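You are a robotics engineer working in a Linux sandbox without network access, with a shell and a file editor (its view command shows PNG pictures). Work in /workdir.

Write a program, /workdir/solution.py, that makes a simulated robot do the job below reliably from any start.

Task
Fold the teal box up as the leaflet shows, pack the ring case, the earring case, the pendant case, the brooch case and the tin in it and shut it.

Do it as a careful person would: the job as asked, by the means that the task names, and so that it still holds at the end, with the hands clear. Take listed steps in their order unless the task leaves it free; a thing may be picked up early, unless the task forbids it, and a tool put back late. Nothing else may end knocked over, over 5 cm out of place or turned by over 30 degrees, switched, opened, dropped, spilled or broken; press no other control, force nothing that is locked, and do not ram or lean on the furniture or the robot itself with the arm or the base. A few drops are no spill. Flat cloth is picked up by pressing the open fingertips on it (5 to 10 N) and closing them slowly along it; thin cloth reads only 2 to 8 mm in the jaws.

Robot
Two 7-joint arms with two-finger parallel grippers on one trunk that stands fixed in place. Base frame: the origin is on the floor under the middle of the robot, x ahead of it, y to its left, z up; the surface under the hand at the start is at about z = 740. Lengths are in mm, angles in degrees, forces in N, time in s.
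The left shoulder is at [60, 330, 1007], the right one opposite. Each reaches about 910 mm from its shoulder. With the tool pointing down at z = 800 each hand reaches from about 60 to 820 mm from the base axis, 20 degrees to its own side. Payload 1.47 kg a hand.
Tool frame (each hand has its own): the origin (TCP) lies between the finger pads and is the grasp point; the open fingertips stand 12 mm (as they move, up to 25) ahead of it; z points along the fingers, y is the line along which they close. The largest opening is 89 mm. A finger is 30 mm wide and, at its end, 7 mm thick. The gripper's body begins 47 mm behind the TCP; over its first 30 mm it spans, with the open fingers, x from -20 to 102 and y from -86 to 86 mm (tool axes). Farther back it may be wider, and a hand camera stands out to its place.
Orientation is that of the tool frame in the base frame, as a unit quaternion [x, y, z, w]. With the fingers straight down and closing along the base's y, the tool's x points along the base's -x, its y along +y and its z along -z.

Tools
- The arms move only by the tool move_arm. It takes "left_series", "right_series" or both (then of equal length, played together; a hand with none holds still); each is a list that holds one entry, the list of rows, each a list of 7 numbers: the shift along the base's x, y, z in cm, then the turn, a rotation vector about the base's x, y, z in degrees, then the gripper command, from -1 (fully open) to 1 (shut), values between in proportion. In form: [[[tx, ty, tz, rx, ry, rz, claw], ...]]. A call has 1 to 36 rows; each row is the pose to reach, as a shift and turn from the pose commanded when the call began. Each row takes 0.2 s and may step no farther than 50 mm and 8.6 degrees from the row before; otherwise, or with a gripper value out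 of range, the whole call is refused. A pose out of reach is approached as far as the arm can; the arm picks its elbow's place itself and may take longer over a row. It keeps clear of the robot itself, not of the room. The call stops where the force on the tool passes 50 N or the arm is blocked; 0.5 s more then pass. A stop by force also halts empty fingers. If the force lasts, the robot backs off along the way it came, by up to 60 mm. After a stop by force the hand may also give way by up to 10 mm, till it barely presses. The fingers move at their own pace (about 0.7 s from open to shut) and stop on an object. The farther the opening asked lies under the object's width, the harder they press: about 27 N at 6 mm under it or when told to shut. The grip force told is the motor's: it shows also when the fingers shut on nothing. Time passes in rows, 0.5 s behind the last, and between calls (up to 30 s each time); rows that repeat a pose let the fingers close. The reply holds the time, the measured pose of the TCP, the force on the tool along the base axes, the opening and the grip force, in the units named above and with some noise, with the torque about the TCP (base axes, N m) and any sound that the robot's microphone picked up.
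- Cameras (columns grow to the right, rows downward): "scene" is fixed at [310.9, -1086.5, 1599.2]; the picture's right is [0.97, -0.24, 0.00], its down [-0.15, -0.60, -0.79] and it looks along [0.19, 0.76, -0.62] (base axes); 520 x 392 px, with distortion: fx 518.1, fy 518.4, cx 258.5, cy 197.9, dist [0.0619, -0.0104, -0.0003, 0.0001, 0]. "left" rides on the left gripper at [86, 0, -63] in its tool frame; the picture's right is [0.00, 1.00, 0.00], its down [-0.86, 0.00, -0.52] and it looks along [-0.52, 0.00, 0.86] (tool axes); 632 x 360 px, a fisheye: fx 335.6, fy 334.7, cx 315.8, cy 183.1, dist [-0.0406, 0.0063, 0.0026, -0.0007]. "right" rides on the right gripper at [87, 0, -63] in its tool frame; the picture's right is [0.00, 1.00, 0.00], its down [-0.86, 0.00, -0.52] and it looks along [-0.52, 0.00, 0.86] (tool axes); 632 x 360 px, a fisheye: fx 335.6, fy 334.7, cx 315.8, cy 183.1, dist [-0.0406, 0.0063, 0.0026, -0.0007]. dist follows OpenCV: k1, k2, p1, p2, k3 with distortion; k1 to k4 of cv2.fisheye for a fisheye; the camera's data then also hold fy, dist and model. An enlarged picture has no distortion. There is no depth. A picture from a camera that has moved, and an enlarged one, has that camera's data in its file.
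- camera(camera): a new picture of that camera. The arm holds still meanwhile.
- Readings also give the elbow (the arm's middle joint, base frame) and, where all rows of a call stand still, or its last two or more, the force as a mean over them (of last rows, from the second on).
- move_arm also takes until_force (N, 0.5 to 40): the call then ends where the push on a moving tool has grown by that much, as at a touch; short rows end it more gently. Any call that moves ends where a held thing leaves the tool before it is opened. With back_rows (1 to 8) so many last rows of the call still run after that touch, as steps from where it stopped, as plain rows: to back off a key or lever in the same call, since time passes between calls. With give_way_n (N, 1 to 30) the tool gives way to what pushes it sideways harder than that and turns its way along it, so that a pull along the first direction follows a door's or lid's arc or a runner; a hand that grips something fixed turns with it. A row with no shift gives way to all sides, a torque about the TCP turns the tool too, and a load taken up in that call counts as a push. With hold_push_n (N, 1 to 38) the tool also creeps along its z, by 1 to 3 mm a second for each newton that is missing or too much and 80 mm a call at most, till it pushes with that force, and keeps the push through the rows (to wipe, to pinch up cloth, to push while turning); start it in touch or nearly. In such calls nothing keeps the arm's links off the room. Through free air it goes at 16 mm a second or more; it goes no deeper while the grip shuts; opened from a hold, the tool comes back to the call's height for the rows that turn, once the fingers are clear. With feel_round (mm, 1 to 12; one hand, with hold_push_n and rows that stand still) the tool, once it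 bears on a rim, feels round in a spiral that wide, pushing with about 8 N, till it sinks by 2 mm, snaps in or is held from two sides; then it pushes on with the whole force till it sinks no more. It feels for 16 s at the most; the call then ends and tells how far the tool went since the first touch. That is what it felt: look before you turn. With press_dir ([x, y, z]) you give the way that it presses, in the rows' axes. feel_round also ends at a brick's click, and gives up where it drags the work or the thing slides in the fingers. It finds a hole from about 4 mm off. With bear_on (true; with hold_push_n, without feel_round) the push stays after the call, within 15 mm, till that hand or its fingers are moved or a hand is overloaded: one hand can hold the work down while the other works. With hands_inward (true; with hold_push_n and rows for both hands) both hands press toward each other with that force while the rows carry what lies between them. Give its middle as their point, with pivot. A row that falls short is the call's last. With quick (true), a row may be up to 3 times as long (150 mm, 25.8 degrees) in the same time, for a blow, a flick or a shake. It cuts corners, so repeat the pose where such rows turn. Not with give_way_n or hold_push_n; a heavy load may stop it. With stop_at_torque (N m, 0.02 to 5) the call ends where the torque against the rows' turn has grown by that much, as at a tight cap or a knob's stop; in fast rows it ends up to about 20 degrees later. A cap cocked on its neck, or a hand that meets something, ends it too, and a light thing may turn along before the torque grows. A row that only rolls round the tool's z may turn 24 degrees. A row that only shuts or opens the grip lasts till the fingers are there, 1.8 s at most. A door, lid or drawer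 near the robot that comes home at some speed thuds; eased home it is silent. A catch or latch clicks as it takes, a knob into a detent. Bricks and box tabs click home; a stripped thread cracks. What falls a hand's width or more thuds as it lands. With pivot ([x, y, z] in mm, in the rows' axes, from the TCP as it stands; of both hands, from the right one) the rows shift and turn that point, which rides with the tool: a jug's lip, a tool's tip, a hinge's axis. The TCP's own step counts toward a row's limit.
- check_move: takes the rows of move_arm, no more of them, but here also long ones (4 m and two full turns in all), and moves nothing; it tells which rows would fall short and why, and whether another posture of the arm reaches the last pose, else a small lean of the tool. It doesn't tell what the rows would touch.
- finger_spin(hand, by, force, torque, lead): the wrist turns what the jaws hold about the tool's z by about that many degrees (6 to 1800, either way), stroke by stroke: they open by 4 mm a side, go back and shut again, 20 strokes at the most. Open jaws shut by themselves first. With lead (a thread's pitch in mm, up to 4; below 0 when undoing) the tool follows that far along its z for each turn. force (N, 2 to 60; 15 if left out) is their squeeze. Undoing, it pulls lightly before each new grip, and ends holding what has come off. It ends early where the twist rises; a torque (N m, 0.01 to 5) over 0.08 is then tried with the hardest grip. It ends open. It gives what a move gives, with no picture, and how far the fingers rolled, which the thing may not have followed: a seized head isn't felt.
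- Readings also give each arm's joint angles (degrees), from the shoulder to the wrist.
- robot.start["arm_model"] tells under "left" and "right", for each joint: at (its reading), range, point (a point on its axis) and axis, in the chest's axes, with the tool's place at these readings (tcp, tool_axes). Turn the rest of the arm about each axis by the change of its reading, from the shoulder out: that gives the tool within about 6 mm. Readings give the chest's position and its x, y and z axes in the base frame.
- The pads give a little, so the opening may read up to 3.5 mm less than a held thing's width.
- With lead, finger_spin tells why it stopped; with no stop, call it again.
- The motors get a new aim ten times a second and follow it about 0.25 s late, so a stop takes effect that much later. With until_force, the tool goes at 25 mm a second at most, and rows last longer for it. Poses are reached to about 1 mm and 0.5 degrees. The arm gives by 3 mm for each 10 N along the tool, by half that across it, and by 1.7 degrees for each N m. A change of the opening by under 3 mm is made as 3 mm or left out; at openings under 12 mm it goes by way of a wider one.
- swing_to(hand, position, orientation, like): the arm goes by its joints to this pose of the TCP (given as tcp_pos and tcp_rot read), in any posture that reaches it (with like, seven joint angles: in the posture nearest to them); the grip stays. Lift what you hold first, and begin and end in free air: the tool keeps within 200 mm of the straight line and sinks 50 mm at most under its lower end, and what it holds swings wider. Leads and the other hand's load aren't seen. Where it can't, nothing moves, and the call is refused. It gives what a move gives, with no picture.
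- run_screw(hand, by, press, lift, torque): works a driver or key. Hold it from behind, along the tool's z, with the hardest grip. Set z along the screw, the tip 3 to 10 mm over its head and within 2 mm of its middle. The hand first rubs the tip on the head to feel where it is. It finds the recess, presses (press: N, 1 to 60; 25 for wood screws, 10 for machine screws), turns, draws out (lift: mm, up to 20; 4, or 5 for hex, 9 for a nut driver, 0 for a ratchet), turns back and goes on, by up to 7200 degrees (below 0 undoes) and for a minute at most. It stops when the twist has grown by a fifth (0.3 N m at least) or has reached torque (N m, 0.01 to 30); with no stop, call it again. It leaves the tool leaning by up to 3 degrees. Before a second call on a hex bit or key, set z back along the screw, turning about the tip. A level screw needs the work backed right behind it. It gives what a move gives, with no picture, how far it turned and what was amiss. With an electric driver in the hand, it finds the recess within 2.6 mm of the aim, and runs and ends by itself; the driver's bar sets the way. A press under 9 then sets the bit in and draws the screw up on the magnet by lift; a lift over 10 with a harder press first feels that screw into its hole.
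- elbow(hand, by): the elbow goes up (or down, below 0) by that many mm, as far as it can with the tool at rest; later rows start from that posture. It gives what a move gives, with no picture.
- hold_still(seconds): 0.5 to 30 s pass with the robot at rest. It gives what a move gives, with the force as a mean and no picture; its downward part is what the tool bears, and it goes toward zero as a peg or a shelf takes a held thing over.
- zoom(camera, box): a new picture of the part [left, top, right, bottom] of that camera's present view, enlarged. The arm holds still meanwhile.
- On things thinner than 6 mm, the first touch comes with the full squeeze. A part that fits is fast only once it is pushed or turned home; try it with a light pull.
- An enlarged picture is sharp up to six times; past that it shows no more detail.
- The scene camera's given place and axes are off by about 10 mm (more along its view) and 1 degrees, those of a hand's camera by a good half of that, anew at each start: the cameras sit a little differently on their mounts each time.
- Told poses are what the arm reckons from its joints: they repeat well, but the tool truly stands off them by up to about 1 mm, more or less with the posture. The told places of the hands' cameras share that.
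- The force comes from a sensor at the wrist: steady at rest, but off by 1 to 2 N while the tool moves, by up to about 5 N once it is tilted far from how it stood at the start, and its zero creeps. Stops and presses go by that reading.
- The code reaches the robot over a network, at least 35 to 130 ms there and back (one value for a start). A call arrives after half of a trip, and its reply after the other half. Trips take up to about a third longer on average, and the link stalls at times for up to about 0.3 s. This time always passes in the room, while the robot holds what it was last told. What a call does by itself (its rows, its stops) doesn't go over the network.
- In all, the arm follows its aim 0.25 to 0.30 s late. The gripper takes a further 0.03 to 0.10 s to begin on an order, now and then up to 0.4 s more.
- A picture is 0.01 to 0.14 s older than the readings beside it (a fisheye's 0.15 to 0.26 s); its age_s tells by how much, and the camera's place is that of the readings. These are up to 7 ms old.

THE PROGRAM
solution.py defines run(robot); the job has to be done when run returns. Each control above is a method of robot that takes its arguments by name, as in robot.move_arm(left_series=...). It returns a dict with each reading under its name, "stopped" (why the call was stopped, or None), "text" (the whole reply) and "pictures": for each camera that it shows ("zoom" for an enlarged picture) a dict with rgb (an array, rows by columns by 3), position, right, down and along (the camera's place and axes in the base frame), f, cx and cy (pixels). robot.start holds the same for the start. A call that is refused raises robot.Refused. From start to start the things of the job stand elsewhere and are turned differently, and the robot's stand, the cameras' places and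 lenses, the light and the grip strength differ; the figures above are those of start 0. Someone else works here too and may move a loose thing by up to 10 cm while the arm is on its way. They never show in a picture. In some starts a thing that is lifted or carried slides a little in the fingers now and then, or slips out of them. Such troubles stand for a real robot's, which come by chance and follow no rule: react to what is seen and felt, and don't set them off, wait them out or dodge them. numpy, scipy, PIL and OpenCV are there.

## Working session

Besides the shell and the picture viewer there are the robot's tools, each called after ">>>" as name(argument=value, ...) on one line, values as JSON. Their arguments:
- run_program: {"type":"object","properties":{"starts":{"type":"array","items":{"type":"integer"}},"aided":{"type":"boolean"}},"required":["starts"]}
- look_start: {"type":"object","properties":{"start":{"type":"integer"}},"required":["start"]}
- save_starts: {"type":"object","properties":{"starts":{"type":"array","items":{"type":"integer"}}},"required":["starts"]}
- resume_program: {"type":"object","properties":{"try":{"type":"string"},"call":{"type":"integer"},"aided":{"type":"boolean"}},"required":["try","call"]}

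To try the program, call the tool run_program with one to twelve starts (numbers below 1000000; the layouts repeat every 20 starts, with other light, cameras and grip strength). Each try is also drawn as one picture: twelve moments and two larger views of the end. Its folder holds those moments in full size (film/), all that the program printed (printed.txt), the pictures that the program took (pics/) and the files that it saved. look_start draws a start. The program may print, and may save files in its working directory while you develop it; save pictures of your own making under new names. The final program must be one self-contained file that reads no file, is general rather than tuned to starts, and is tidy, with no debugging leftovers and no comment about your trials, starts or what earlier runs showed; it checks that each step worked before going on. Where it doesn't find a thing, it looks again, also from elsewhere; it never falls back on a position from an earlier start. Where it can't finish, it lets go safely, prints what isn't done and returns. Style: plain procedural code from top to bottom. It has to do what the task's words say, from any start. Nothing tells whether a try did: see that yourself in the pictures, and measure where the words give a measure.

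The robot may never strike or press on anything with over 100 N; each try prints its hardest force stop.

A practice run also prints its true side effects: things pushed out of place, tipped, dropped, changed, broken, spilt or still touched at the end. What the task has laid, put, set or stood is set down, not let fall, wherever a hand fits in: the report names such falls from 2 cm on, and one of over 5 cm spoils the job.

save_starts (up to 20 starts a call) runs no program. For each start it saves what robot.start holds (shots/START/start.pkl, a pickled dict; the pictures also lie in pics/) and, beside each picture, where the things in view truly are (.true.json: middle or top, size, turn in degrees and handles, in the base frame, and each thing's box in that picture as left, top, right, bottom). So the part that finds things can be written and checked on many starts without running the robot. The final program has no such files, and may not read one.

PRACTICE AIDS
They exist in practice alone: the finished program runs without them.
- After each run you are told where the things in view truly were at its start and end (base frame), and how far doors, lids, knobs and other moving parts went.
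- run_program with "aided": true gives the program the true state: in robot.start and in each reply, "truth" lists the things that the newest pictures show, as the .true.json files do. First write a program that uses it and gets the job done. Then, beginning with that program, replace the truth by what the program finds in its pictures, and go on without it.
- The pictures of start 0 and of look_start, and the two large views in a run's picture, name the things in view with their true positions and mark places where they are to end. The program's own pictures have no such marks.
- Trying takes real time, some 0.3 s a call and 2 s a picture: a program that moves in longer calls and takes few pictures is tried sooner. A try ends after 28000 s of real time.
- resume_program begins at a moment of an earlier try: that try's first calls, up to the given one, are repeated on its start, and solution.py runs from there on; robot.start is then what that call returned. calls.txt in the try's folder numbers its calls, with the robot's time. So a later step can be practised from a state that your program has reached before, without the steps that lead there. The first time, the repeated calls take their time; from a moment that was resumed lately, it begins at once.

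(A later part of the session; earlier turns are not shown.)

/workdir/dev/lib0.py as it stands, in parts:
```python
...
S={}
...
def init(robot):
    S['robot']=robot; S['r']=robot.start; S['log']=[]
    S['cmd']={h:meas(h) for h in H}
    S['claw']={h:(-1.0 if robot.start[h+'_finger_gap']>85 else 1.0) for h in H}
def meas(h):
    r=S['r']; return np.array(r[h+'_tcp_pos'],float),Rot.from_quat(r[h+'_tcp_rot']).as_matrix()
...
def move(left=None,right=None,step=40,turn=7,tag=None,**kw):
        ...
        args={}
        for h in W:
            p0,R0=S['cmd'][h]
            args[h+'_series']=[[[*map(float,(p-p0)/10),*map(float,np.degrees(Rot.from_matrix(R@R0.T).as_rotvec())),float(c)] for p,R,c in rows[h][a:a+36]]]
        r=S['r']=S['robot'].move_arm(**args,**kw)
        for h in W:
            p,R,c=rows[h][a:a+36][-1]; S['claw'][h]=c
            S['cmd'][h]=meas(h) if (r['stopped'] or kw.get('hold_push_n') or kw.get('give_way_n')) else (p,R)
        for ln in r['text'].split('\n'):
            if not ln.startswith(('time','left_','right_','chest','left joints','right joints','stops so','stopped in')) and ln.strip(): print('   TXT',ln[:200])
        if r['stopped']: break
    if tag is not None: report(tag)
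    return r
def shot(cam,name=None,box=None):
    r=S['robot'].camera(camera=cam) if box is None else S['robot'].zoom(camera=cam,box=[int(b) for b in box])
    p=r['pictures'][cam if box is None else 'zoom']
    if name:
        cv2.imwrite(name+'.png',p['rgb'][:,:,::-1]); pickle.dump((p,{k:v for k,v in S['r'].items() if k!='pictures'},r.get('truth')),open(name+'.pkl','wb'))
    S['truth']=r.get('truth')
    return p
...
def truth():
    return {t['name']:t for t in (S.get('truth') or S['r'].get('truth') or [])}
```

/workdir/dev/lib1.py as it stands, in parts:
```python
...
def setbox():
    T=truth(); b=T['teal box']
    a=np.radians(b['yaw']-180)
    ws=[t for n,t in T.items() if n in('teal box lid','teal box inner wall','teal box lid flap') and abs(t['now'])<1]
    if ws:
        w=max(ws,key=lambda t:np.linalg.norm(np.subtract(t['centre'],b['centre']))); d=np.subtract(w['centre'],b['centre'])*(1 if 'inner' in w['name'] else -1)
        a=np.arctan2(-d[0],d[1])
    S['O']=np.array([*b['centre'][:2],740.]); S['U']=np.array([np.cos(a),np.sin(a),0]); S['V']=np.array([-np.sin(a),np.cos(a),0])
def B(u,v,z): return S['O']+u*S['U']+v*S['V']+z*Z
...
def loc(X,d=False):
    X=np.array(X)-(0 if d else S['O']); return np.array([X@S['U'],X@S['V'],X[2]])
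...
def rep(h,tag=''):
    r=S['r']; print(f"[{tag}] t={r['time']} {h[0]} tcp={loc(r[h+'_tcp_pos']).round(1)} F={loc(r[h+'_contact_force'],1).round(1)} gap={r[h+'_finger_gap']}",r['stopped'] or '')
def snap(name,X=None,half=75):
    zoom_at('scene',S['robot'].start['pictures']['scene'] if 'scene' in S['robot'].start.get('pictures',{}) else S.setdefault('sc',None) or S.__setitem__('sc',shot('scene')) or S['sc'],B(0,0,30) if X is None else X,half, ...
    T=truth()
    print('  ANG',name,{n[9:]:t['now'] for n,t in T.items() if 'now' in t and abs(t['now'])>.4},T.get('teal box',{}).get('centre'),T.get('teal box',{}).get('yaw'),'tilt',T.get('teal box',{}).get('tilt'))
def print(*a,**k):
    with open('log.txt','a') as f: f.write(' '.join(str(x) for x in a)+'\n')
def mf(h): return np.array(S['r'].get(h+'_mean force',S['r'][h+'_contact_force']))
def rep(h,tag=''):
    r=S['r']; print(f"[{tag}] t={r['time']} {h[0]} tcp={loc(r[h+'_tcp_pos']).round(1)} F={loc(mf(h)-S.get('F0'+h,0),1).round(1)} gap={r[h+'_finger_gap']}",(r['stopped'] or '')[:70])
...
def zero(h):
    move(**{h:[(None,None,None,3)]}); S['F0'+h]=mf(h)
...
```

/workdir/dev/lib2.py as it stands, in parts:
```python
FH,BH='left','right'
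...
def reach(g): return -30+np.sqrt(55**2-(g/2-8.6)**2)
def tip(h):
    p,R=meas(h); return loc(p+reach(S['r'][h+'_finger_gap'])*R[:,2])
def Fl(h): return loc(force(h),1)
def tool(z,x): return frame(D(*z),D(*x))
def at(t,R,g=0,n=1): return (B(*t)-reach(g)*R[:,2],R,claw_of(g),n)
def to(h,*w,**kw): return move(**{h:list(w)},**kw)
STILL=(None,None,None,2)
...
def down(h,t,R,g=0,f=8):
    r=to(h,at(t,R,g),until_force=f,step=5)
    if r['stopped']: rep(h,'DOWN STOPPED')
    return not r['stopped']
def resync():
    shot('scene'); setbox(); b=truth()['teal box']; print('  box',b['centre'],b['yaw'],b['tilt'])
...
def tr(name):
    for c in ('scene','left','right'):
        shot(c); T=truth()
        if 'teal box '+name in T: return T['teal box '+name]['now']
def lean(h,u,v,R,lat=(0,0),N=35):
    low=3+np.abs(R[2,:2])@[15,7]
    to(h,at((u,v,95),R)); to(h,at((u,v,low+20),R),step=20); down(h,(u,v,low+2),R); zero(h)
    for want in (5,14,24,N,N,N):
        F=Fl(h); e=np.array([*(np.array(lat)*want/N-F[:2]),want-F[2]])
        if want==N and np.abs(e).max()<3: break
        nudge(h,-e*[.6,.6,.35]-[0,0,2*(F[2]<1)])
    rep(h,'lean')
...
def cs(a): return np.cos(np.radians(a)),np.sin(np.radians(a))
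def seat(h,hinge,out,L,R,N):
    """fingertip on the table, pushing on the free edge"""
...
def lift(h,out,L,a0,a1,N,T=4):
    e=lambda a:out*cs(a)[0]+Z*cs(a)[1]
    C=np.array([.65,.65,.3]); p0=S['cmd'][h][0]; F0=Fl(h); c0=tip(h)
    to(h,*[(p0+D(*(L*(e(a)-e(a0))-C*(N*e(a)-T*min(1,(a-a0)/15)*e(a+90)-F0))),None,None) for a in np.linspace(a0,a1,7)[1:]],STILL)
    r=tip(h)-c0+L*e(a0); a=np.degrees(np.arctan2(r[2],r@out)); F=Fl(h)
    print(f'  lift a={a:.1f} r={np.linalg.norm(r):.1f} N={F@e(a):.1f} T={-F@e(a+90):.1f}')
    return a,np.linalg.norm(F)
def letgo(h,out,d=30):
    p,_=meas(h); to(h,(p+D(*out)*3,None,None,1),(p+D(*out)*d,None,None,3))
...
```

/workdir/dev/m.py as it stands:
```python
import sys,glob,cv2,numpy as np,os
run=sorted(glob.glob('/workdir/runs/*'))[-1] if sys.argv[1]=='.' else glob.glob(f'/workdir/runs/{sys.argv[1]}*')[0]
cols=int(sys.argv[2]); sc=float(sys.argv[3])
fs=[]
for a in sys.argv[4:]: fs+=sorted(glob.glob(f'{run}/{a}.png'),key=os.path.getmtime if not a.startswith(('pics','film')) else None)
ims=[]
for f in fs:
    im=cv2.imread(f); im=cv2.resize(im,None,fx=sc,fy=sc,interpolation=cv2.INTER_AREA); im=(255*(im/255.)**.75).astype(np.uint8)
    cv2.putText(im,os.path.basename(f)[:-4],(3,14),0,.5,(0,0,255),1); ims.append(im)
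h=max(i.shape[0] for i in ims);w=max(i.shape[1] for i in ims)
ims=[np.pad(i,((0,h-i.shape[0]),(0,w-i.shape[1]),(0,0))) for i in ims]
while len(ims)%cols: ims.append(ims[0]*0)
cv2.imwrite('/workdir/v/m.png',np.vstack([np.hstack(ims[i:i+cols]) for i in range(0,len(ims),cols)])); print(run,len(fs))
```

View /workdir/v/m.png

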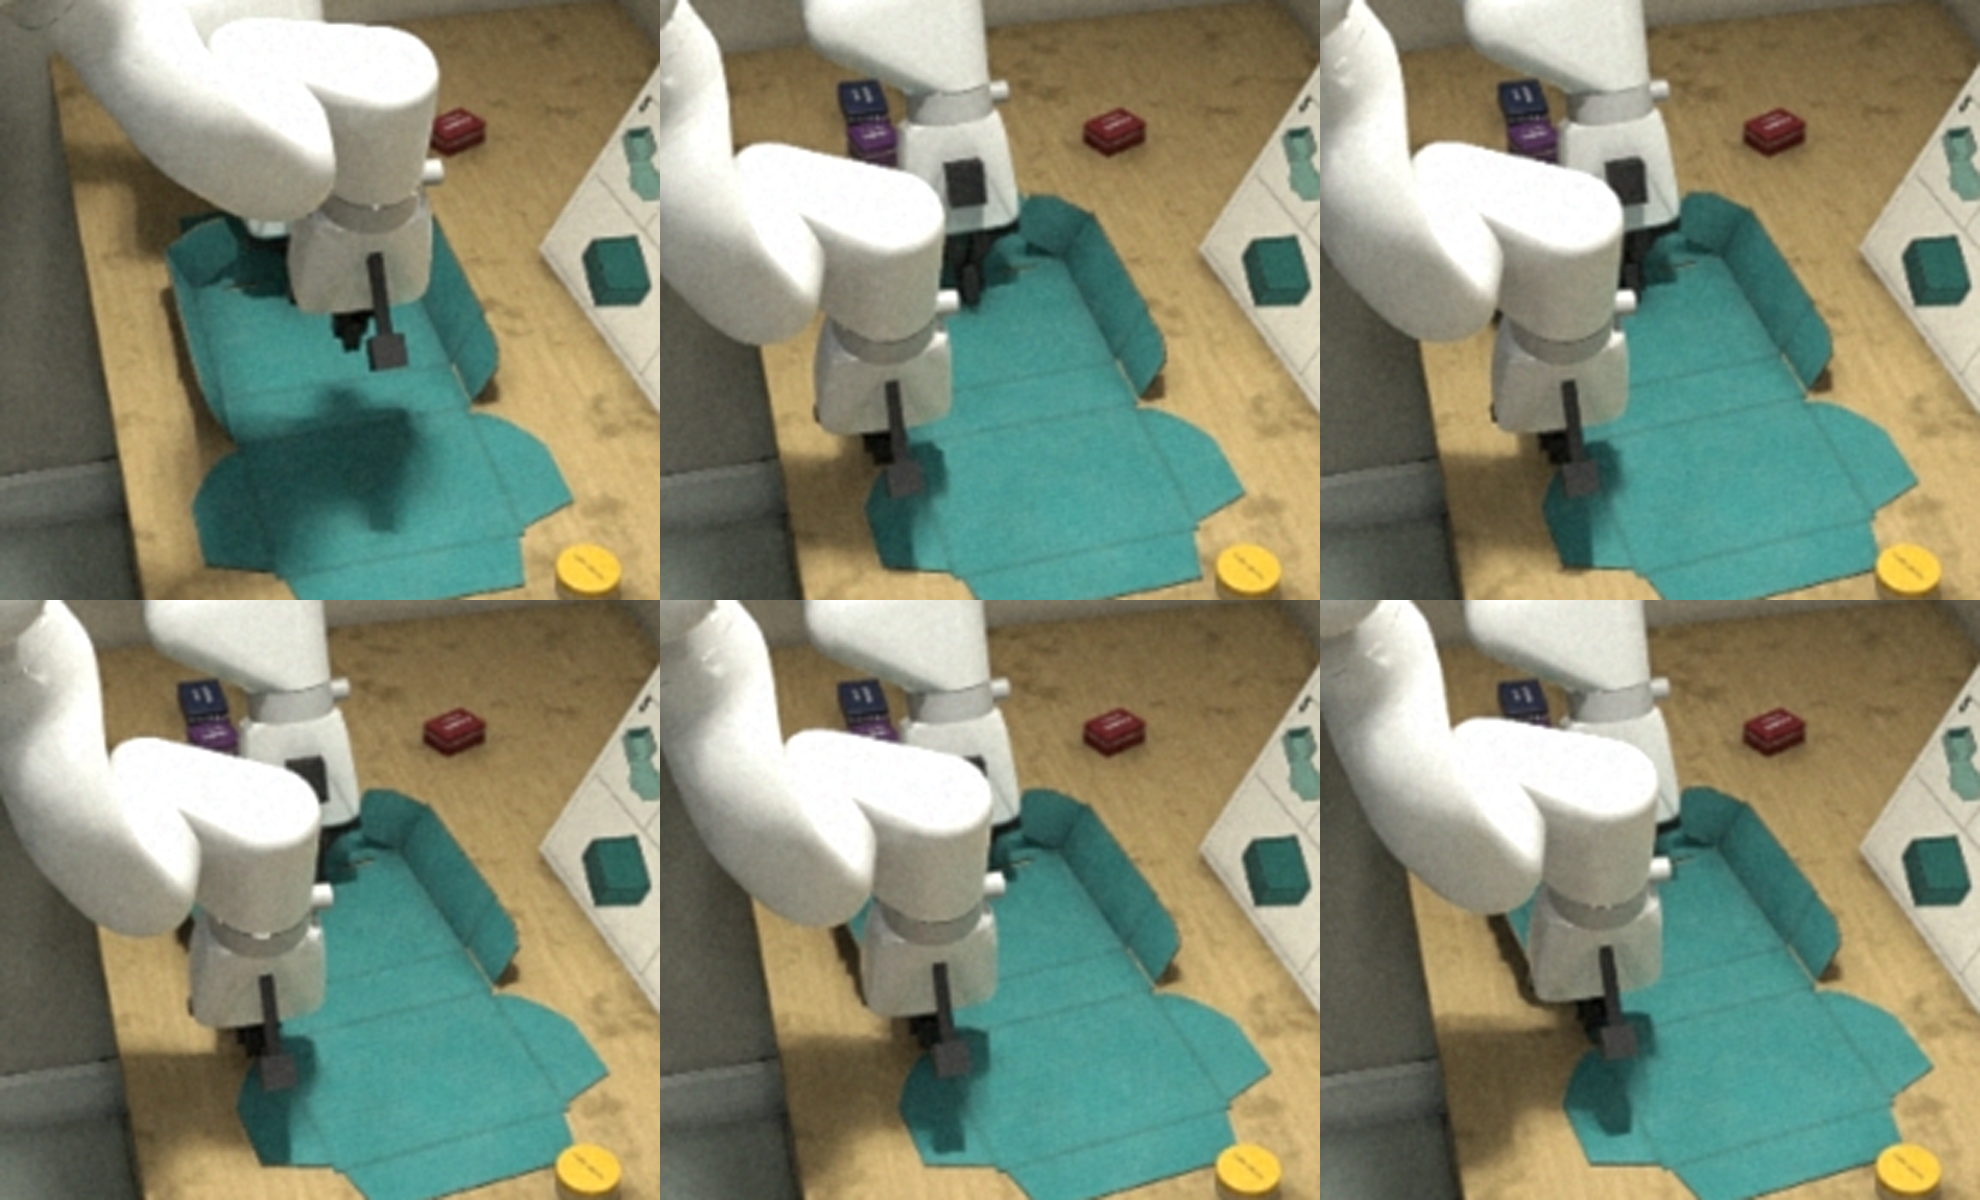

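```bash
cd /workdir; cat >> dev/lib2.py <<'E'
def raw(h,tag=''):
    r=S['r']; R=meas(h)[1]
    print(f"  {tag} tip={tip(h).round(1)} cmdtip={loc(S['cmd'][h][0]+reach(r[h+'_finger_gap'])*S['cmd'][h][1][:,2]).round(1)} F={loc(mf(h),1).round(1)} M={loc(r[h+'_moment'],1).round(2)} gap={r[h+'_finger_gap']} q={np.round(r[h+'_joint angles']).astype(int).tolist()}")
E
cat > dev/e9.py <<'E'
def run(robot):
    init(robot); setbox(); h=BH; su=sv=-1; name='right back ear'
    R=tool((0,-sv*.3,-1),(0,sv,0))
    P=lambda u,v,z=22:at((su*u,sv*(78.3+v),z),R)
    to(h,P(148,60,100),STILL); raw(h,'up'); down(h,(su*148,sv*138.3,22),R); zero(h); raw(h,'down')
    for i,(u,v) in enumerate(((138,60),(132,60),(126,60),(120,60),(114,60),(108,60),(95,58))):
        to(h,P(u,v),STILL,step=10); raw(h,f'{u} {v}'); print(tr(name),tr('right side'))
        if i in (2,5): shot('right',f'r{i}'); shot('left',f'l{i}')
E
cat dev/lib0.py dev/lib1.py dev/lib2.py dev/e9.py > solution.py
```

```text
(no output)
```

>>> resume_program(try="012_start0", call=158, aided=true)

```text
start 0: the program ran to its end; ended at 229 s after 28 calls; force stops 0; side effects: order box is still touched; order box right back ear is still touched; picture: runs/013_start0/film.png
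truly, at the start (base frame, mm): teal box middle [536.0, 15.0, 741.0], turned 177.0 degrees; ring case middle [496.0, 320.0, 756.0], turned 15.0 degrees; teal box inside top [536.0, 14.0, 743.0], turned 177.0 degrees; earring case middle [749.0, 296.0, 753.0], turned 25.0 degrees; pendant case middle [498.0, 411.0, 753.0], turned 91.0 degrees; brooch case middle [573.0, -449.0, 754.0], turned -118.0 degrees; tin middle [664.0, -342.0, 752.0], turned 113.0 degrees; teal box inner wall middle [544.0, 190.0, 741.0], turned to -0.0 degrees (shut 90.0, open 0.0); teal box wall top middle [542.0, 158.0, 741.0], turned to -0.0 degrees (shut 90.0, open 0.0); teal box right front ear middle [410.0, 129.0, 741.0], turned to -0.0 degrees (shut 90.0, open 0.0); teal box front wall middle [541.0, 126.0, 741.0], turned to -0.0 degrees (shut 90.0, open 0.0); teal box right lid wing middle [407.0, -199.0, 741.0], turned to 0.0 degrees (shut 90.0, open 0.0); teal box right back ear middle [401.0, -86.0, 741.0], turned to 0.0 degrees (shut 90.0, open 0.0); teal box lid middle [526.0, -201.0, 741.0], turned to 0.0 degrees (shut 90.0, open 0.0); teal box back wall middle [531.0, -95.0, 741.0], turned to -0.0 degrees (shut 90.0, open 0.0); teal box left front ear middle [671.0, 117.0, 741.0], turned to -0.0 degrees (shut 90.0, open 0.0)
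truly, at the end (base frame, mm): teal box middle [538.0, 13.0, 741.0], turned -180.0 degrees; ring case middle [496.0, 320.0, 756.0], turned 15.0 degrees; teal box inside top [538.0, 11.0, 743.0], turned -180.0 degrees; earring case middle [749.0, 296.0, 753.0], turned 25.0 degrees; pendant case middle [498.0, 411.0, 753.0], turned 91.0 degrees; brooch case middle [573.0, -449.0, 754.0], turned -118.0 degrees; tin middle [664.0, -342.0, 752.0], turned 113.0 degrees; teal box right back ear middle [444.0, -92.0, 772.0], turned to 25.4 degrees (shut 90.0, open 0.0); teal box front wall middle [538.0, 124.0, 741.0], turned to 0.0 degrees (shut 90.0, open 0.0); teal box right front ear middle [459.0, 98.0, 775.0], turned to 75.0 degrees (shut 90.0, open 0.0); teal box right lid wing middle [420.0, -207.0, 742.0], turned to 0.0 degrees (shut 90.0, open 0.0); teal box left front ear middle [629.0, 101.0, 780.0], turned to 71.9 degrees (shut 90.0, open 0.0); teal box wall top middle [537.0, 156.0, 742.0], turned to -0.0 degrees (shut 90.0, open 0.0); teal box back wall middle [539.0, -98.0, 741.0], turned to 0.0 degrees (shut 90.0, open 0.0); teal box right side middle [431.0, 12.0, 770.0], turned to 79.2 degrees (shut 90.0, open 0.0); teal box left side middle [654.0, 14.0, 767.0], turned to 61.2 degrees (shut 90.0, open 0.0)
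truly, parts that move: teal box inner wall turns from 90 (shut) to 0 (open) degrees: -0 at the start, -0 to -0 on the way, -0 at the end; teal box wall top turns from 90 (shut) to 0 (open) degrees: -0 at the start, -0 to -0 on the way, -0 at the end; teal box right front ear turns from 90 (shut) to 0 (open) degrees: -0 at the start, -0 to 144.2 on the way, 75 at the end; teal box front wall turns from 90 (shut) to 0 (open) degrees: -0 at the start, -0 to -0 on the way, 0 at the end; teal box right lid wing turns from 90 (shut) to 0 (open) degrees: 0 at the start, 0 to 0 on the way, 0 at the end; teal box right back ear turns from 90 (shut) to 0 (open) degrees: 0 at the start, 0 to 25.5 on the way, 25.4 at the end; teal box lid turns from 90 (shut) to 0 (open) degrees: 0 at the start, 0 to 0 on the way, -0 at the end; teal box back wall turns from 90 (shut) to 0 (open) degrees: -0 at the start, -0 to -0 on the way, 0 at the end
```

```bash
cd /workdir; dev/L; python3 dev/m.py . 2 1.3 r2 r5 l2 l5
```

```text
  up tip=[-148.4 -138.9  100.4] cmdtip=[-148.  -138.3  100. ] F=[-0.4 -0.2  0.2] M=[ 0.01 -0.    0.  ] gap=0.0 q=[41, -11, -16, 150, 21, 36, 98]
  down tip=[-148.2 -138.7   22.7] cmdtip=[-148.  -138.3   22. ] F=[ 0.  -0.1  0.3] M=[0.02 0.01 0.  ] gap=0.0 q=[43, 3, -16, 150, 41, 24, 80]
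  138 60 tip=[-138.3 -138.4   21.9] cmdtip=[-138.  -138.3   22. ] F=[ 0.1 -0.   0.1] M=[-0.01  0.   -0.01] gap=0.0 q=[43, 5, -16, 148, 41, 25, 79]
0.0 65.7
  132 60 tip=[-132.2 -139.1   22. ] cmdtip=[-132.  -138.3   22. ] F=[-0.2 -0.3  0.1] M=[ 0.    0.01 -0.01] gap=0.0 q=[42, 6, -16, 147, 41, 26, 79]
3.7 65.7
  126 60 tip=[-126.  -138.5   22.4] cmdtip=[-126.  -138.3   22. ] F=[-0.4 -0.3  0.3] M=[ 0.01 -0.   -0.01] gap=0.0 q=[42, 6, -16, 146, 41, 26, 79]
7.3 68.8
  120 60 tip=[-119.9 -138.6   22.2] cmdtip=[-120.  -138.3   22. ] F=[-0.3 -0.9 -0.2] M=[ 0.    0.   -0.02] gap=0.0 q=[42, 7, -16, 145, 41, 27, 79]
11.8 69.9
  114 60 tip=[-113.9 -138.7   22.3] cmdtip=[-114.  -138.3   22. ] F=[-0.5 -0.9  0. ] M=[ 0.02 -0.01 -0.02] gap=0.0 q=[41, 8, -16, 144, 41, 27, 78]
14.1 73.0
  108 60 tip=[-108.1 -138.3   22.4] cmdtip=[-108.  -138.3   22. ] F=[-0.7 -0.6  0.2] M=[-0.01  0.   -0.01] gap=0.0 q=[41, 9, -16, 142, 41, 28, 78]
18.2 74.6
  95 58 tip=[ -94.9 -136.1   21.8] cmdtip=[ -95.  -136.3   22. ] F=[-0.6 -0.5  0.1] M=[-0.02 -0.01 -0.01] gap=0.0 q=[44, 11, -20, 140, 42, 30, 77]
25.4 79.2
/workdir/runs/013_start0 4
```

View /workdir/v/m.png

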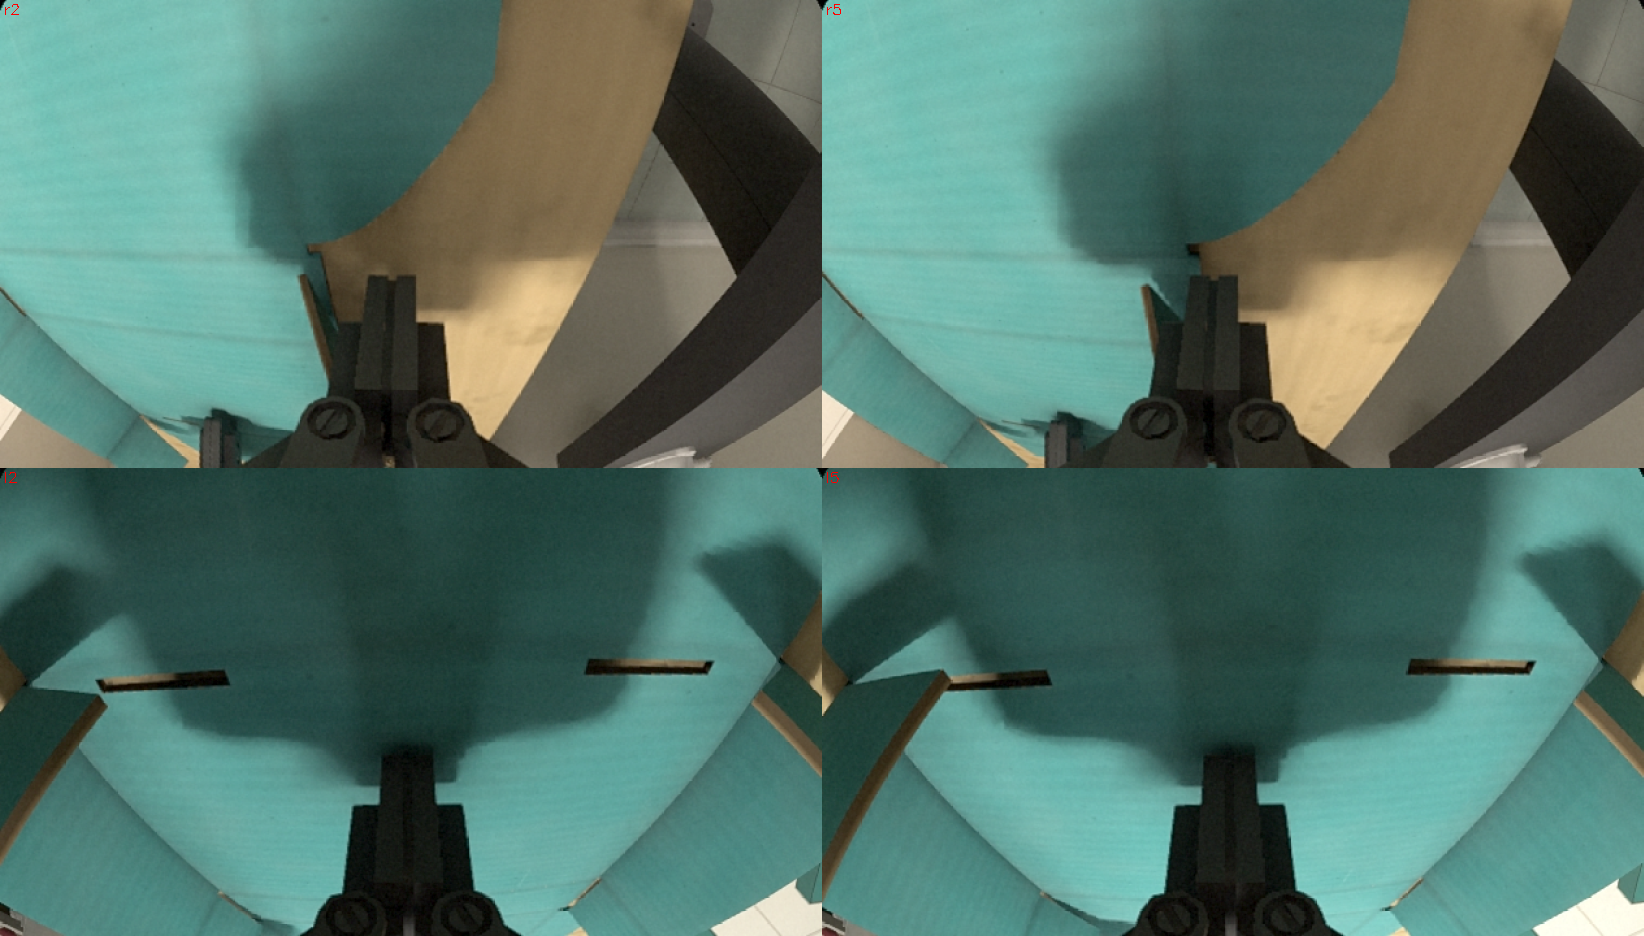

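```bash
cd /workdir; ls runs/013_start0/pics | grep png | tr '\n' ' '; python3 - <<'E'
import cv2,numpy as np,glob
a=sorted(glob.glob('runs/013_start0/pics/*_scene.png'))
fs=['runs/012_start0/pics/186_scene.png','runs/012_start0/pics/189_scene.png',a[-3],a[-1]]
ims=[cv2.resize(cv2.imread(f)[90:290,130:350],None,fx=3,fy=3,interpolation=cv2.INTER_CUBIC) for f in fs]
cv2.imwrite('v/m.png',np.vstack([np.hstack(ims[:2]),np.hstack(ims[2:])]))
E
cat runs/012_start0/printed.txt | head; sed -n 155,175p runs/012_start0/calls.txt; sed -n 155,175p runs/013_start0/calls.txt
```

```text
187_scene.png 192_scene.png 193_scene.png 195_scene.png 196_scene.png 198_scene.png 199_scene.png 200_right.png 201_left.png 203_scene.png 204_scene.png 206_scene.png 207_scene.png 209_scene.png 210_scene.png 211_right.png 212_left.png 214_scene.png 215_scene.png 155 209.1 s move_arm
156 210.3 s move_arm
157 211.6 s move_arm
158 211.7 s camera
159 213.2 s move_arm
160 217.0 s move_arm
161 218.2 s move_arm
162 220.1 s move_arm
163 220.2 s camera
164 220.2 s camera
165 221.7 s move_arm
166 221.8 s camera
167 221.8 s camera
168 223.3 s move_arm
169 223.3 s camera
170 223.4 s camera
171 224.9 s move_arm
172 225.0 s camera
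173 225.0 s camera
174 226.5 s move_arm
175 226.6 s camera
155 209.1 s move_arm
156 210.3 s move_arm
157 211.6 s move_arm
158 211.7 s camera
159 213.5 s move_arm
160 217.3 s move_arm
161 218.5 s move_arm
162 219.8 s move_arm
163 219.9 s camera
164 219.9 s camera
165 221.2 s move_arm
166 221.3 s camera
167 221.3 s camera
168 222.6 s move_arm
169 222.7 s camera
170 222.7 s camera
171 222.8 s camera
172 222.9 s camera
173 224.2 s move_arm
174 224.2 s camera
175 224.3 s camera
```

View /workdir/v/m.png

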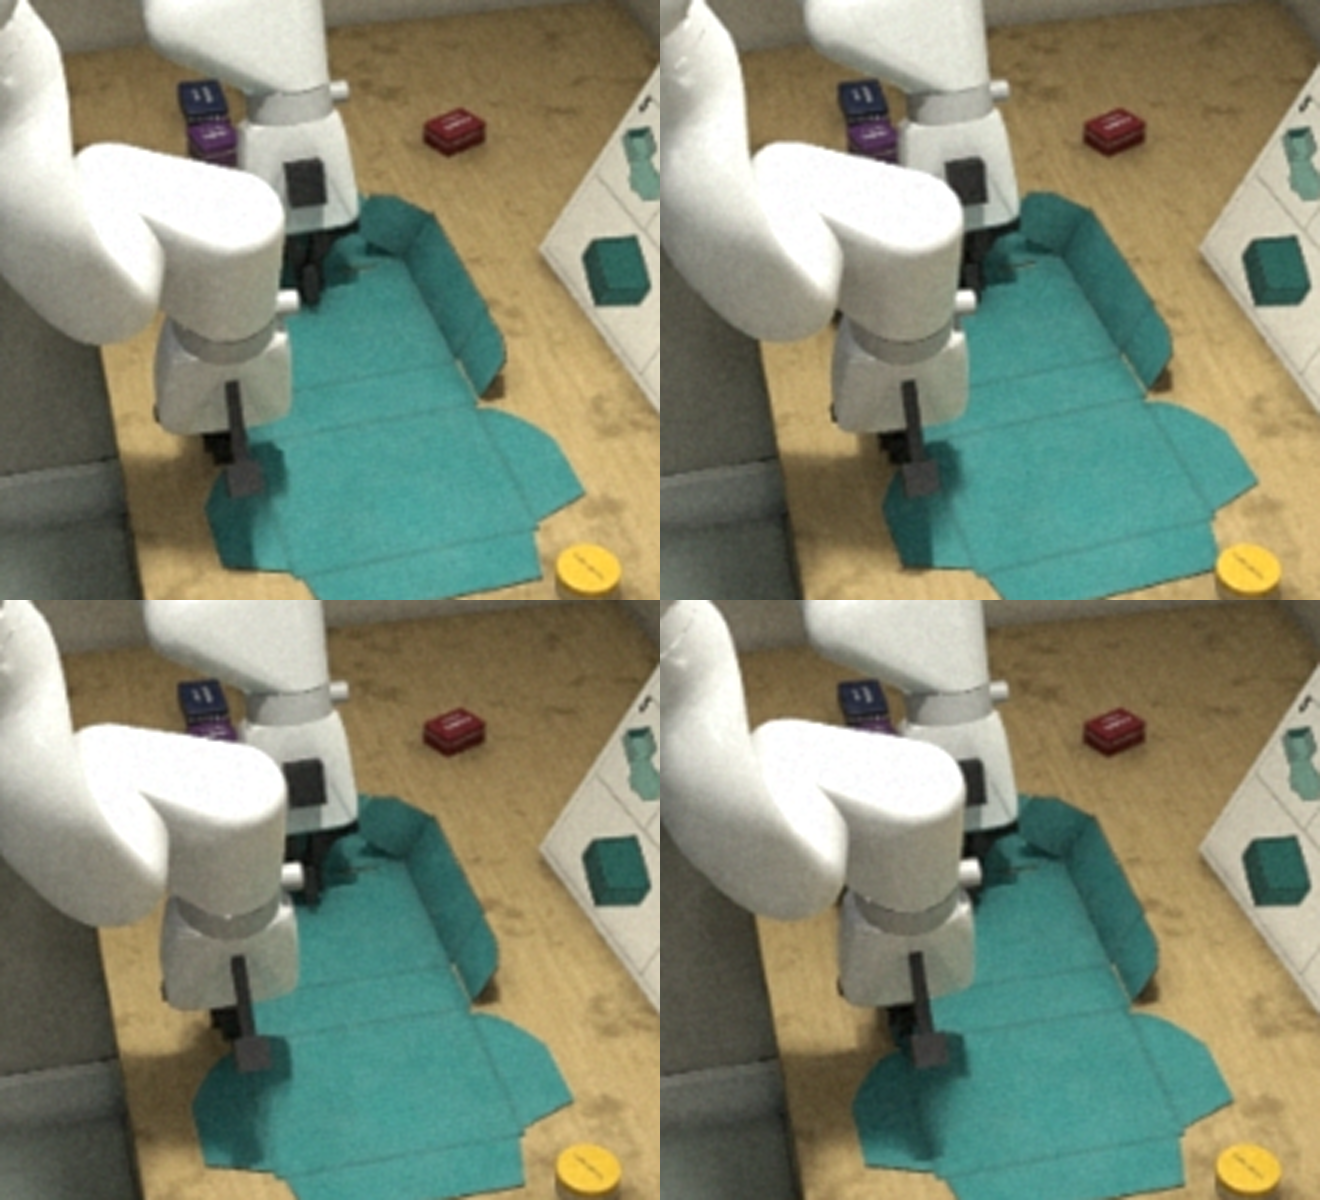

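```bash
cd /workdir; python3 - <<'E'
s=open('dev/lib0.py').read()
s=s.replace("""        for ln in r['text']""","""            if np.linalg.norm(meas(h)[0]-S['cmd'][h][0])>3.5+np.linalg.norm(r[h+'_contact_force']):
                print('   RESYNC',h,(meas(h)[0]-S['cmd'][h][0]).round(1),r[h+'_contact_force']); S['cmd'][h]=meas(h)
        for ln in r['text']""")
open('dev/lib0.py','w').write(s)
E
cat > dev/e10.py <<'E'
def wait(t):
    while t>0: S['r']=S['robot'].hold_still(seconds=min(t,30)); t-=30
def run(robot):
    init(robot); setbox(); h=FH; su=1; name='left side'
    R=tool((0,0,-1),(0,1,0))
    out=np.array([su,0,0.]); hinge=np.array([su*101.5,40,1.5]); r=50
    def P(a):
        c,s=cs(a); return hinge+out*((58 if a<90 else r)*c+1.5*s+7)+Z*(58*s-8 if a<90 else r*s-1.5*c)
    def over(amax,dw):
        to(h,at(P(90)+out*45+Z*40,R),at(P(90)+out*45,R)); zero(h)
        to(h,*[at(P(a),R) for a in np.arange(90,amax,7.5)],at(P(amax),R),STILL); print('over',amax,Fl(h).round(1),tr(name),tr('left front ear'),tr('left back ear'))
        for i in range(dw): wait(30); print('   dwell',Fl(h).round(2))
        to(h,*[at(P(a),R) for a in np.arange(amax,90,-15)],at(P(90)+Z*3,R),at(P(90)+out*45+Z*3,R),step=15); print('  rest',tr(name),tr('left front ear'),tr('left back ear'))
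    over(120,0); over(120,0); over(120,4)
    for i in range(3): wait(30); print('  later',tr(name))
    over(132,0); over(142,0); over(152,0); over(160,0)
    for i in range(2): wait(30); print('  later',tr(name))
    snap('ob',half=90)
E
cat dev/lib0.py dev/lib1.py dev/lib2.py dev/e10.py > solution.py
```

```text
(no output)
```

>>> resume_program(try="011_start0", call=85, aided=true)

```text
start 0: the program ran to its end; ended at 478 s after 85 calls; force stops 0; side effects: order box is still touched; picture: runs/014_start0/film.png
truly, at the start (base frame, mm): teal box middle [536.0, 15.0, 741.0], turned 177.0 degrees; ring case middle [496.0, 320.0, 756.0], turned 15.0 degrees; teal box inside top [536.0, 14.0, 743.0], turned 177.0 degrees; earring case middle [749.0, 296.0, 753.0], turned 25.0 degrees; pendant case middle [498.0, 411.0, 753.0], turned 91.0 degrees; brooch case middle [573.0, -449.0, 754.0], turned -118.0 degrees; tin middle [664.0, -342.0, 752.0], turned 113.0 degrees; teal box inner wall middle [544.0, 190.0, 741.0], turned to -0.0 degrees (shut 90.0, open 0.0); teal box wall top middle [542.0, 158.0, 741.0], turned to -0.0 degrees (shut 90.0, open 0.0); teal box right front ear middle [410.0, 129.0, 741.0], turned to -0.0 degrees (shut 90.0, open 0.0); teal box front wall middle [541.0, 126.0, 741.0], turned to -0.0 degrees (shut 90.0, open 0.0); teal box right lid wing middle [407.0, -199.0, 741.0], turned to 0.0 degrees (shut 90.0, open 0.0); teal box right back ear middle [401.0, -86.0, 741.0], turned to 0.0 degrees (shut 90.0, open 0.0); teal box lid middle [526.0, -201.0, 741.0], turned to 0.0 degrees (shut 90.0, open 0.0); teal box back wall middle [531.0, -95.0, 741.0], turned to -0.0 degrees (shut 90.0, open 0.0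); teal box left front ear middle [671.0, 117.0, 741.0], turned to -0.0 degrees (shut 90.0, open 0.0)
truly, at the end (base frame, mm): teal box middle [540.0, 15.0, 741.0], turned -179.0 degrees; teal box inside top [540.0, 13.0, 743.0], turned -179.0 degrees; earring case middle [749.0, 296.0, 753.0], turned 25.0 degrees; pendant case middle [498.0, 411.0, 753.0], turned 91.0 degrees; brooch case middle [573.0, -449.0, 754.0], turned -118.0 degrees; tin middle [664.0, -342.0, 752.0], turned 113.0 degrees; teal box back wall middle [542.0, -96.0, 741.0], turned to 0.0 degrees (shut 90.0, open 0.0); teal box left side middle [645.0, 17.0, 771.0], turned to 83.9 degrees (shut 90.0, open 0.0); teal box left front ear middle [648.0, 124.0, 770.0], turned to -9.8 degrees (shut 90.0, open 0.0); teal box right back ear middle [430.0, -94.0, 769.0], turned to 0.0 degrees (shut 90.0, open 0.0); teal box right side middle [429.0, 14.0, 769.0], turned to 69.7 degrees (shut 90.0, open 0.0); teal box left back ear middle [652.0, -90.0, 770.0], turned to -9.7 degrees (shut 90.0, open 0.0); teal box lid middle [544.0, -201.0, 742.0], turned to -0.0 degrees (shut 90.0, open 0.0); teal box front wall middle [539.0, 126.0, 742.0], turned to -0.0 degrees (shut 90.0, open 0.0); teal box right front ear middle [427.0, 121.0, 769.0], turned to 0.0 degrees (shut 90.0, open 0.0); teal box right lid wing middle [424.0, -206.0, 741.0], turned to 0.0 degrees (shut 90.0, open 0.0)
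truly, parts that move: teal box inner wall turns from 90 (shut) to 0 (open) degrees: -0 at the start, -0 to -0 on the way, -0 at the end; teal box wall top turns from 90 (shut) to 0 (open) degrees: -0 at the start, -0 to -0 on the way, -0 at the end; teal box right front ear turns from 90 (shut) to 0 (open) degrees: -0 at the start, -0 to -0 on the way, 0 at the end; teal box front wall turns from 90 (shut) to 0 (open) degrees: -0 at the start, -0 to -0 on the way, -0 at the end; teal box right lid wing turns from 90 (shut) to 0 (open) degrees: 0 at the start, 0 to 0 on the way, 0 at the end; teal box right back ear turns from 90 (shut) to 0 (open) degrees: 0 at the start, 0 to 0 on the way, 0 at the end; teal box lid turns from 90 (shut) to 0 (open) degrees: 0 at the start, 0 to 0 on the way, -0 at the end; teal box back wall turns from 90 (shut) to 0 (open) degrees: -0 at the start, -0 to -0 on the way, 0 at the end
```

```bash
cd /workdir; dev/L
```

```text
over 120 [2.7 0.  0.3] 119.0 0.0 0.0
  rest 65.6 0.0 0.0
over 120 [ 2.9 -0.8 -0. ] 119.5 0.0 0.0
  rest 66.7 0.0 0.0
   RESYNC left [ 1.2 -0.8  6.1] [0.2, -0.2, 1.6]
   RESYNC left [-1.6  0.8 -5.6] [0.0, 0.2, 0.2]
over 120 [1.4 0.7 1.8] 119.2 0.0 0.0
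   dwell [1.89 0.78 1.51]
   dwell [2.02 0.52 1.23]
   dwell [2.06 0.31 1.13]
   dwell [2.07 0.2  1.11]
  rest 68.4 0.0 0.0
  later 68.4
  later 68.4
  later 68.3
   RESYNC left [ 2.2 -1.3  5.1] [0.1, -0.2, 1.7]
   RESYNC left [-1.9  1.5 -5.5] [0.0, -0.4, 0.3]
over 132 [ 2.1 -0.3  1. ] 131.4 0.0 0.0
  rest 72.8 0.0 0.0
   RESYNC left [ 1.8 -1.2  5.9] [0.1, -1.1, 2.2]
   RESYNC left [-1.7  1.5 -6. ] [0.0, -0.4, 0.1]
over 142 [ 4.9 -0.1  2.9] 137.2 -4.9 -5.1
  rest 77.0 -0.9 -0.9
   RESYNC left [ 1.6 -1.7  5.5] [0.0, 0.0, 1.9]
   RESYNC left [-1.9  0.7 -5.6] [0.1, -0.2, 0.2]
over 152 [5.8 0.8 6.6] 142.4 -16.0 -16.2
  rest 80.9 -2.9 -2.8
over 160 [ 4.   1.3 12.5] 146.3 -26.4 -26.9
  rest 83.9 -9.8 -9.8
  later 83.9
  later 83.9
  ANG ob {'left side': 83.9, 'left front ear': -9.8, 'right side': 69.7, 'left back ear': -9.7} [540.0, 15.0, 741.0] -179.0 tilt 0
```

```bash
cd /workdir; sed -n 140,152p runs/012_start0/calls.txt; python3 - <<'E'
s=open('dev/lib0.py').read()
s=s.replace("if np.linalg.norm(meas(h)[0]-S['cmd'][h][0])>3.5+","if len(rows[h])>1 and np.allclose(rows[h][-1][0],rows[h][-2][0]) and a+36>=N and np.linalg.norm(meas(h)[0]-S['cmd'][h][0])>3.5+")
open('dev/lib0.py','w').write(s)
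E
cat >> dev/lib2.py <<'E'
def allang(tag='',cams=('scene','left','right')):
    T={}
    for c in cams: shot(c); T.update(truth())
    ab=lambda n:''.join(w[0] for w in n[9:].split())
    b=T.get('teal box')
    print('   A',tag,' '.join(f"{ab(n)}={t['now']:.0f}" for n,t in sorted(T.items()) if 'now' in t and abs(t['now'])>.9),*( (loc(b['centre'])[:2].round(0),b['yaw'],b['tilt']) if b else ()))
    return {ab(n):t['now'] for n,t in T.items() if 'now' in t}
def free(h,up=90):
    p,R=meas(h); to(h,(S['cmd'][h][0]+Z*30,R,None,4),(None,None,None,3)); S['cmd'][h]=meas(h); to(h,(meas(h)[0]+Z*(up-20),R,None),STILL)
E
cat > dev/e11.py <<'E'
PROF=np.array([[0,0],[-7,0],[-14,10],[-14,40.]])
def pad(phi,th,r):
    """(v,z) of the leading finger's pad corner when it bears on the inner wall"""
    T=np.array([81.5,1.5])+58.3*np.array(cs(phi))+6.7*np.array(cs(phi+th/2))
    a=phi+th; e=np.array(cs(a)); n=np.array([e[1],-e[0]])
    if a<90: return T+57*e+1.5*n+[14,-13]
    k=np.argmin(PROF@n); return T+r*e+n*(1.5-PROF[k]@n)-e*(np.array([-4,0])@e)
def run(robot):
    init(robot); setbox(); h=FH
    RB=tool((0,.3,-1),(0,-1,0)); free(BH); lean(BH,0,-50,RB,lat=(0,-8)); resync()
    R=tool((0,.05,-1),(1,0,0)); out=np.array([0,1.,0]); hinge=np.array([0,143,1.5])
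    to(h,at((0,215,110),R),at(hinge+out*72+Z*60,R))
    seat(h,hinge,out,60.5,R,16); lift(h,out,60.5,0,40,16,5); allang(); letgo(h,out,22); a=allang('rest'); a0=a.get('iw',0)+a.get('wt',0)
    seat(h,hinge,out,60.5,R,8); lift(h,out,60.5,a0,60,8,5); allang(); snap('a',B(0,100,30),60)
    R=tool((0,0,-1),(1,0,0)); allang('ready')
    for i,(phi,th,r) in enumerate([(10,60,47),(20,60,47),(35,60,47),(50,60,47),(65,60,47),(80,60,47),(90,62,47),(90,75,46),(90,90,45),(90,105,43),(90,120,41),(90,135,39),(90,150,38),(90,165,38),(90,180,38)]):
        v,z=pad(phi,th,r); g=0 if th<70 else 85-v-(4 if th==180 else 0)
        to(h,at((0,v+g/2,z),R,g,3),STILL); rep(h,f'{phi} {th}'); allang()
        if i in (2,6,8,11,14): snap(f'b{i}',B(0,80,30),60); shot('right',f'r{i}')
E
cat dev/lib0.py dev/lib1.py dev/lib2.py dev/e11.py > solution.py
```

```text
140 189.5 s move_arm
141 189.6 s camera
142 189.6 s camera
143 192.7 s move_arm
144 192.8 s camera
145 193.9 s move_arm
146 195.7 s move_arm
147 197.1 s move_arm
148 199.3 s move_arm
149 200.8 s move_arm
150 203.0 s move_arm
151 204.2 s move_arm
152 205.4 s move_arm
```

>>> resume_program(try="012_start0", call=145, aided=true)

```text
start 0: the program ran to its end; ended at 273 s after 117 calls; force stops 0; side effects: order box is still touched; order box front is still touched; order box inner is still touched; picture: runs/015_start0/film.png
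truly, at the start (base frame, mm): teal box middle [536.0, 15.0, 741.0], turned 177.0 degrees; ring case middle [496.0, 320.0, 756.0], turned 15.0 degrees; teal box inside top [536.0, 14.0, 743.0], turned 177.0 degrees; earring case middle [749.0, 296.0, 753.0], turned 25.0 degrees; pendant case middle [498.0, 411.0, 753.0], turned 91.0 degrees; brooch case middle [573.0, -449.0, 754.0], turned -118.0 degrees; tin middle [664.0, -342.0, 752.0], turned 113.0 degrees; teal box inner wall middle [544.0, 190.0, 741.0], turned to -0.0 degrees (shut 90.0, open 0.0); teal box wall top middle [542.0, 158.0, 741.0], turned to -0.0 degrees (shut 90.0, open 0.0); teal box right front ear middle [410.0, 129.0, 741.0], turned to -0.0 degrees (shut 90.0, open 0.0); teal box front wall middle [541.0, 126.0, 741.0], turned to -0.0 degrees (shut 90.0, open 0.0); teal box right lid wing middle [407.0, -199.0, 741.0], turned to 0.0 degrees (shut 90.0, open 0.0); teal box right back ear middle [401.0, -86.0, 741.0], turned to 0.0 degrees (shut 90.0, open 0.0); teal box lid middle [526.0, -201.0, 741.0], turned to 0.0 degrees (shut 90.0, open 0.0); teal box back wall middle [531.0, -95.0, 741.0], turned to -0.0 degrees (shut 90.0, open 0.0); teal box left front ear middle [671.0, 117.0, 741.0], turned to -0.0 degrees (shut 90.0, open 0.0)
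truly, at the end (base frame, mm): teal box middle [538.0, 16.0, 741.0], turned -180.0 degrees; ring case middle [496.0, 320.0, 756.0], turned 15.0 degrees; earring case middle [749.0, 296.0, 753.0], turned 25.0 degrees; pendant case middle [498.0, 411.0, 753.0], turned 91.0 degrees; brooch case middle [573.0, -449.0, 754.0], turned -118.0 degrees; tin middle [664.0, -342.0, 752.0], turned 113.0 degrees; teal box wall top middle [537.0, 88.0, 802.0], turned to 9.8 degrees (shut 90.0, open 0.0); teal box inner wall middle [538.0, 59.0, 811.0], turned to 60.3 degrees (shut 90.0, open 0.0); teal box front wall middle [537.0, 93.0, 770.0], turned to 99.1 degrees (shut 90.0, open 0.0); teal box back wall middle [539.0, -94.0, 742.0], turned to 0.0 degrees (shut 90.0, open 0.0); teal box left front ear middle [628.0, 79.0, 778.0], turned to 123.7 degrees (shut 90.0, open 0.0); teal box right front ear middle [448.0, 78.0, 778.0], turned to 122.9 degrees (shut 90.0, open 0.0); teal box left side middle [651.0, 17.0, 768.0], turned to 67.5 degrees (shut 90.0, open 0.0); teal box left back ear middle [651.0, -90.0, 768.0], turned to 0.0 degrees (shut 90.0, open 0.0); teal box right side middle [426.0, 16.0, 769.0], turned to 68.5 degrees (shut 90.0, open 0.0); teal box right back ear middle [427.0, -92.0, 768.0], turned to 0.0 degrees (shut 90.0, open 0.0)
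truly, parts that move: teal box inner wall turns from 90 (shut) to 0 (open) degrees: -0 at the start, -0 to 60.3 on the way, 60.3 at the end; teal box wall top turns from 90 (shut) to 0 (open) degrees: -0 at the start, -0.4 to 16 on the way, 9.8 at the end; teal box right front ear turns from 90 (shut) to 0 (open) degrees: -0 at the start, -0 to 144.2 on the way, 122.9 at the end; teal box front wall turns from 90 (shut) to 0 (open) degrees: -0 at the start, -0 to 100.4 on the way, 99.1 at the end; teal box right lid wing turns from 90 (shut) to 0 (open) degrees: 0 at the start, 0 to 0 on the way, 0 at the end; teal box right back ear turns from 90 (shut) to 0 (open) degrees: 0 at the start, 0 to 0 on the way, 0 at the end; teal box lid turns from 90 (shut) to 0 (open) degrees: 0 at the start, 0 to 0 on the way, -0 at the end; teal box back wall turns from 90 (shut) to 0 (open) degrees: -0 at the start, -0 to -0 on the way, 0 at the end
```

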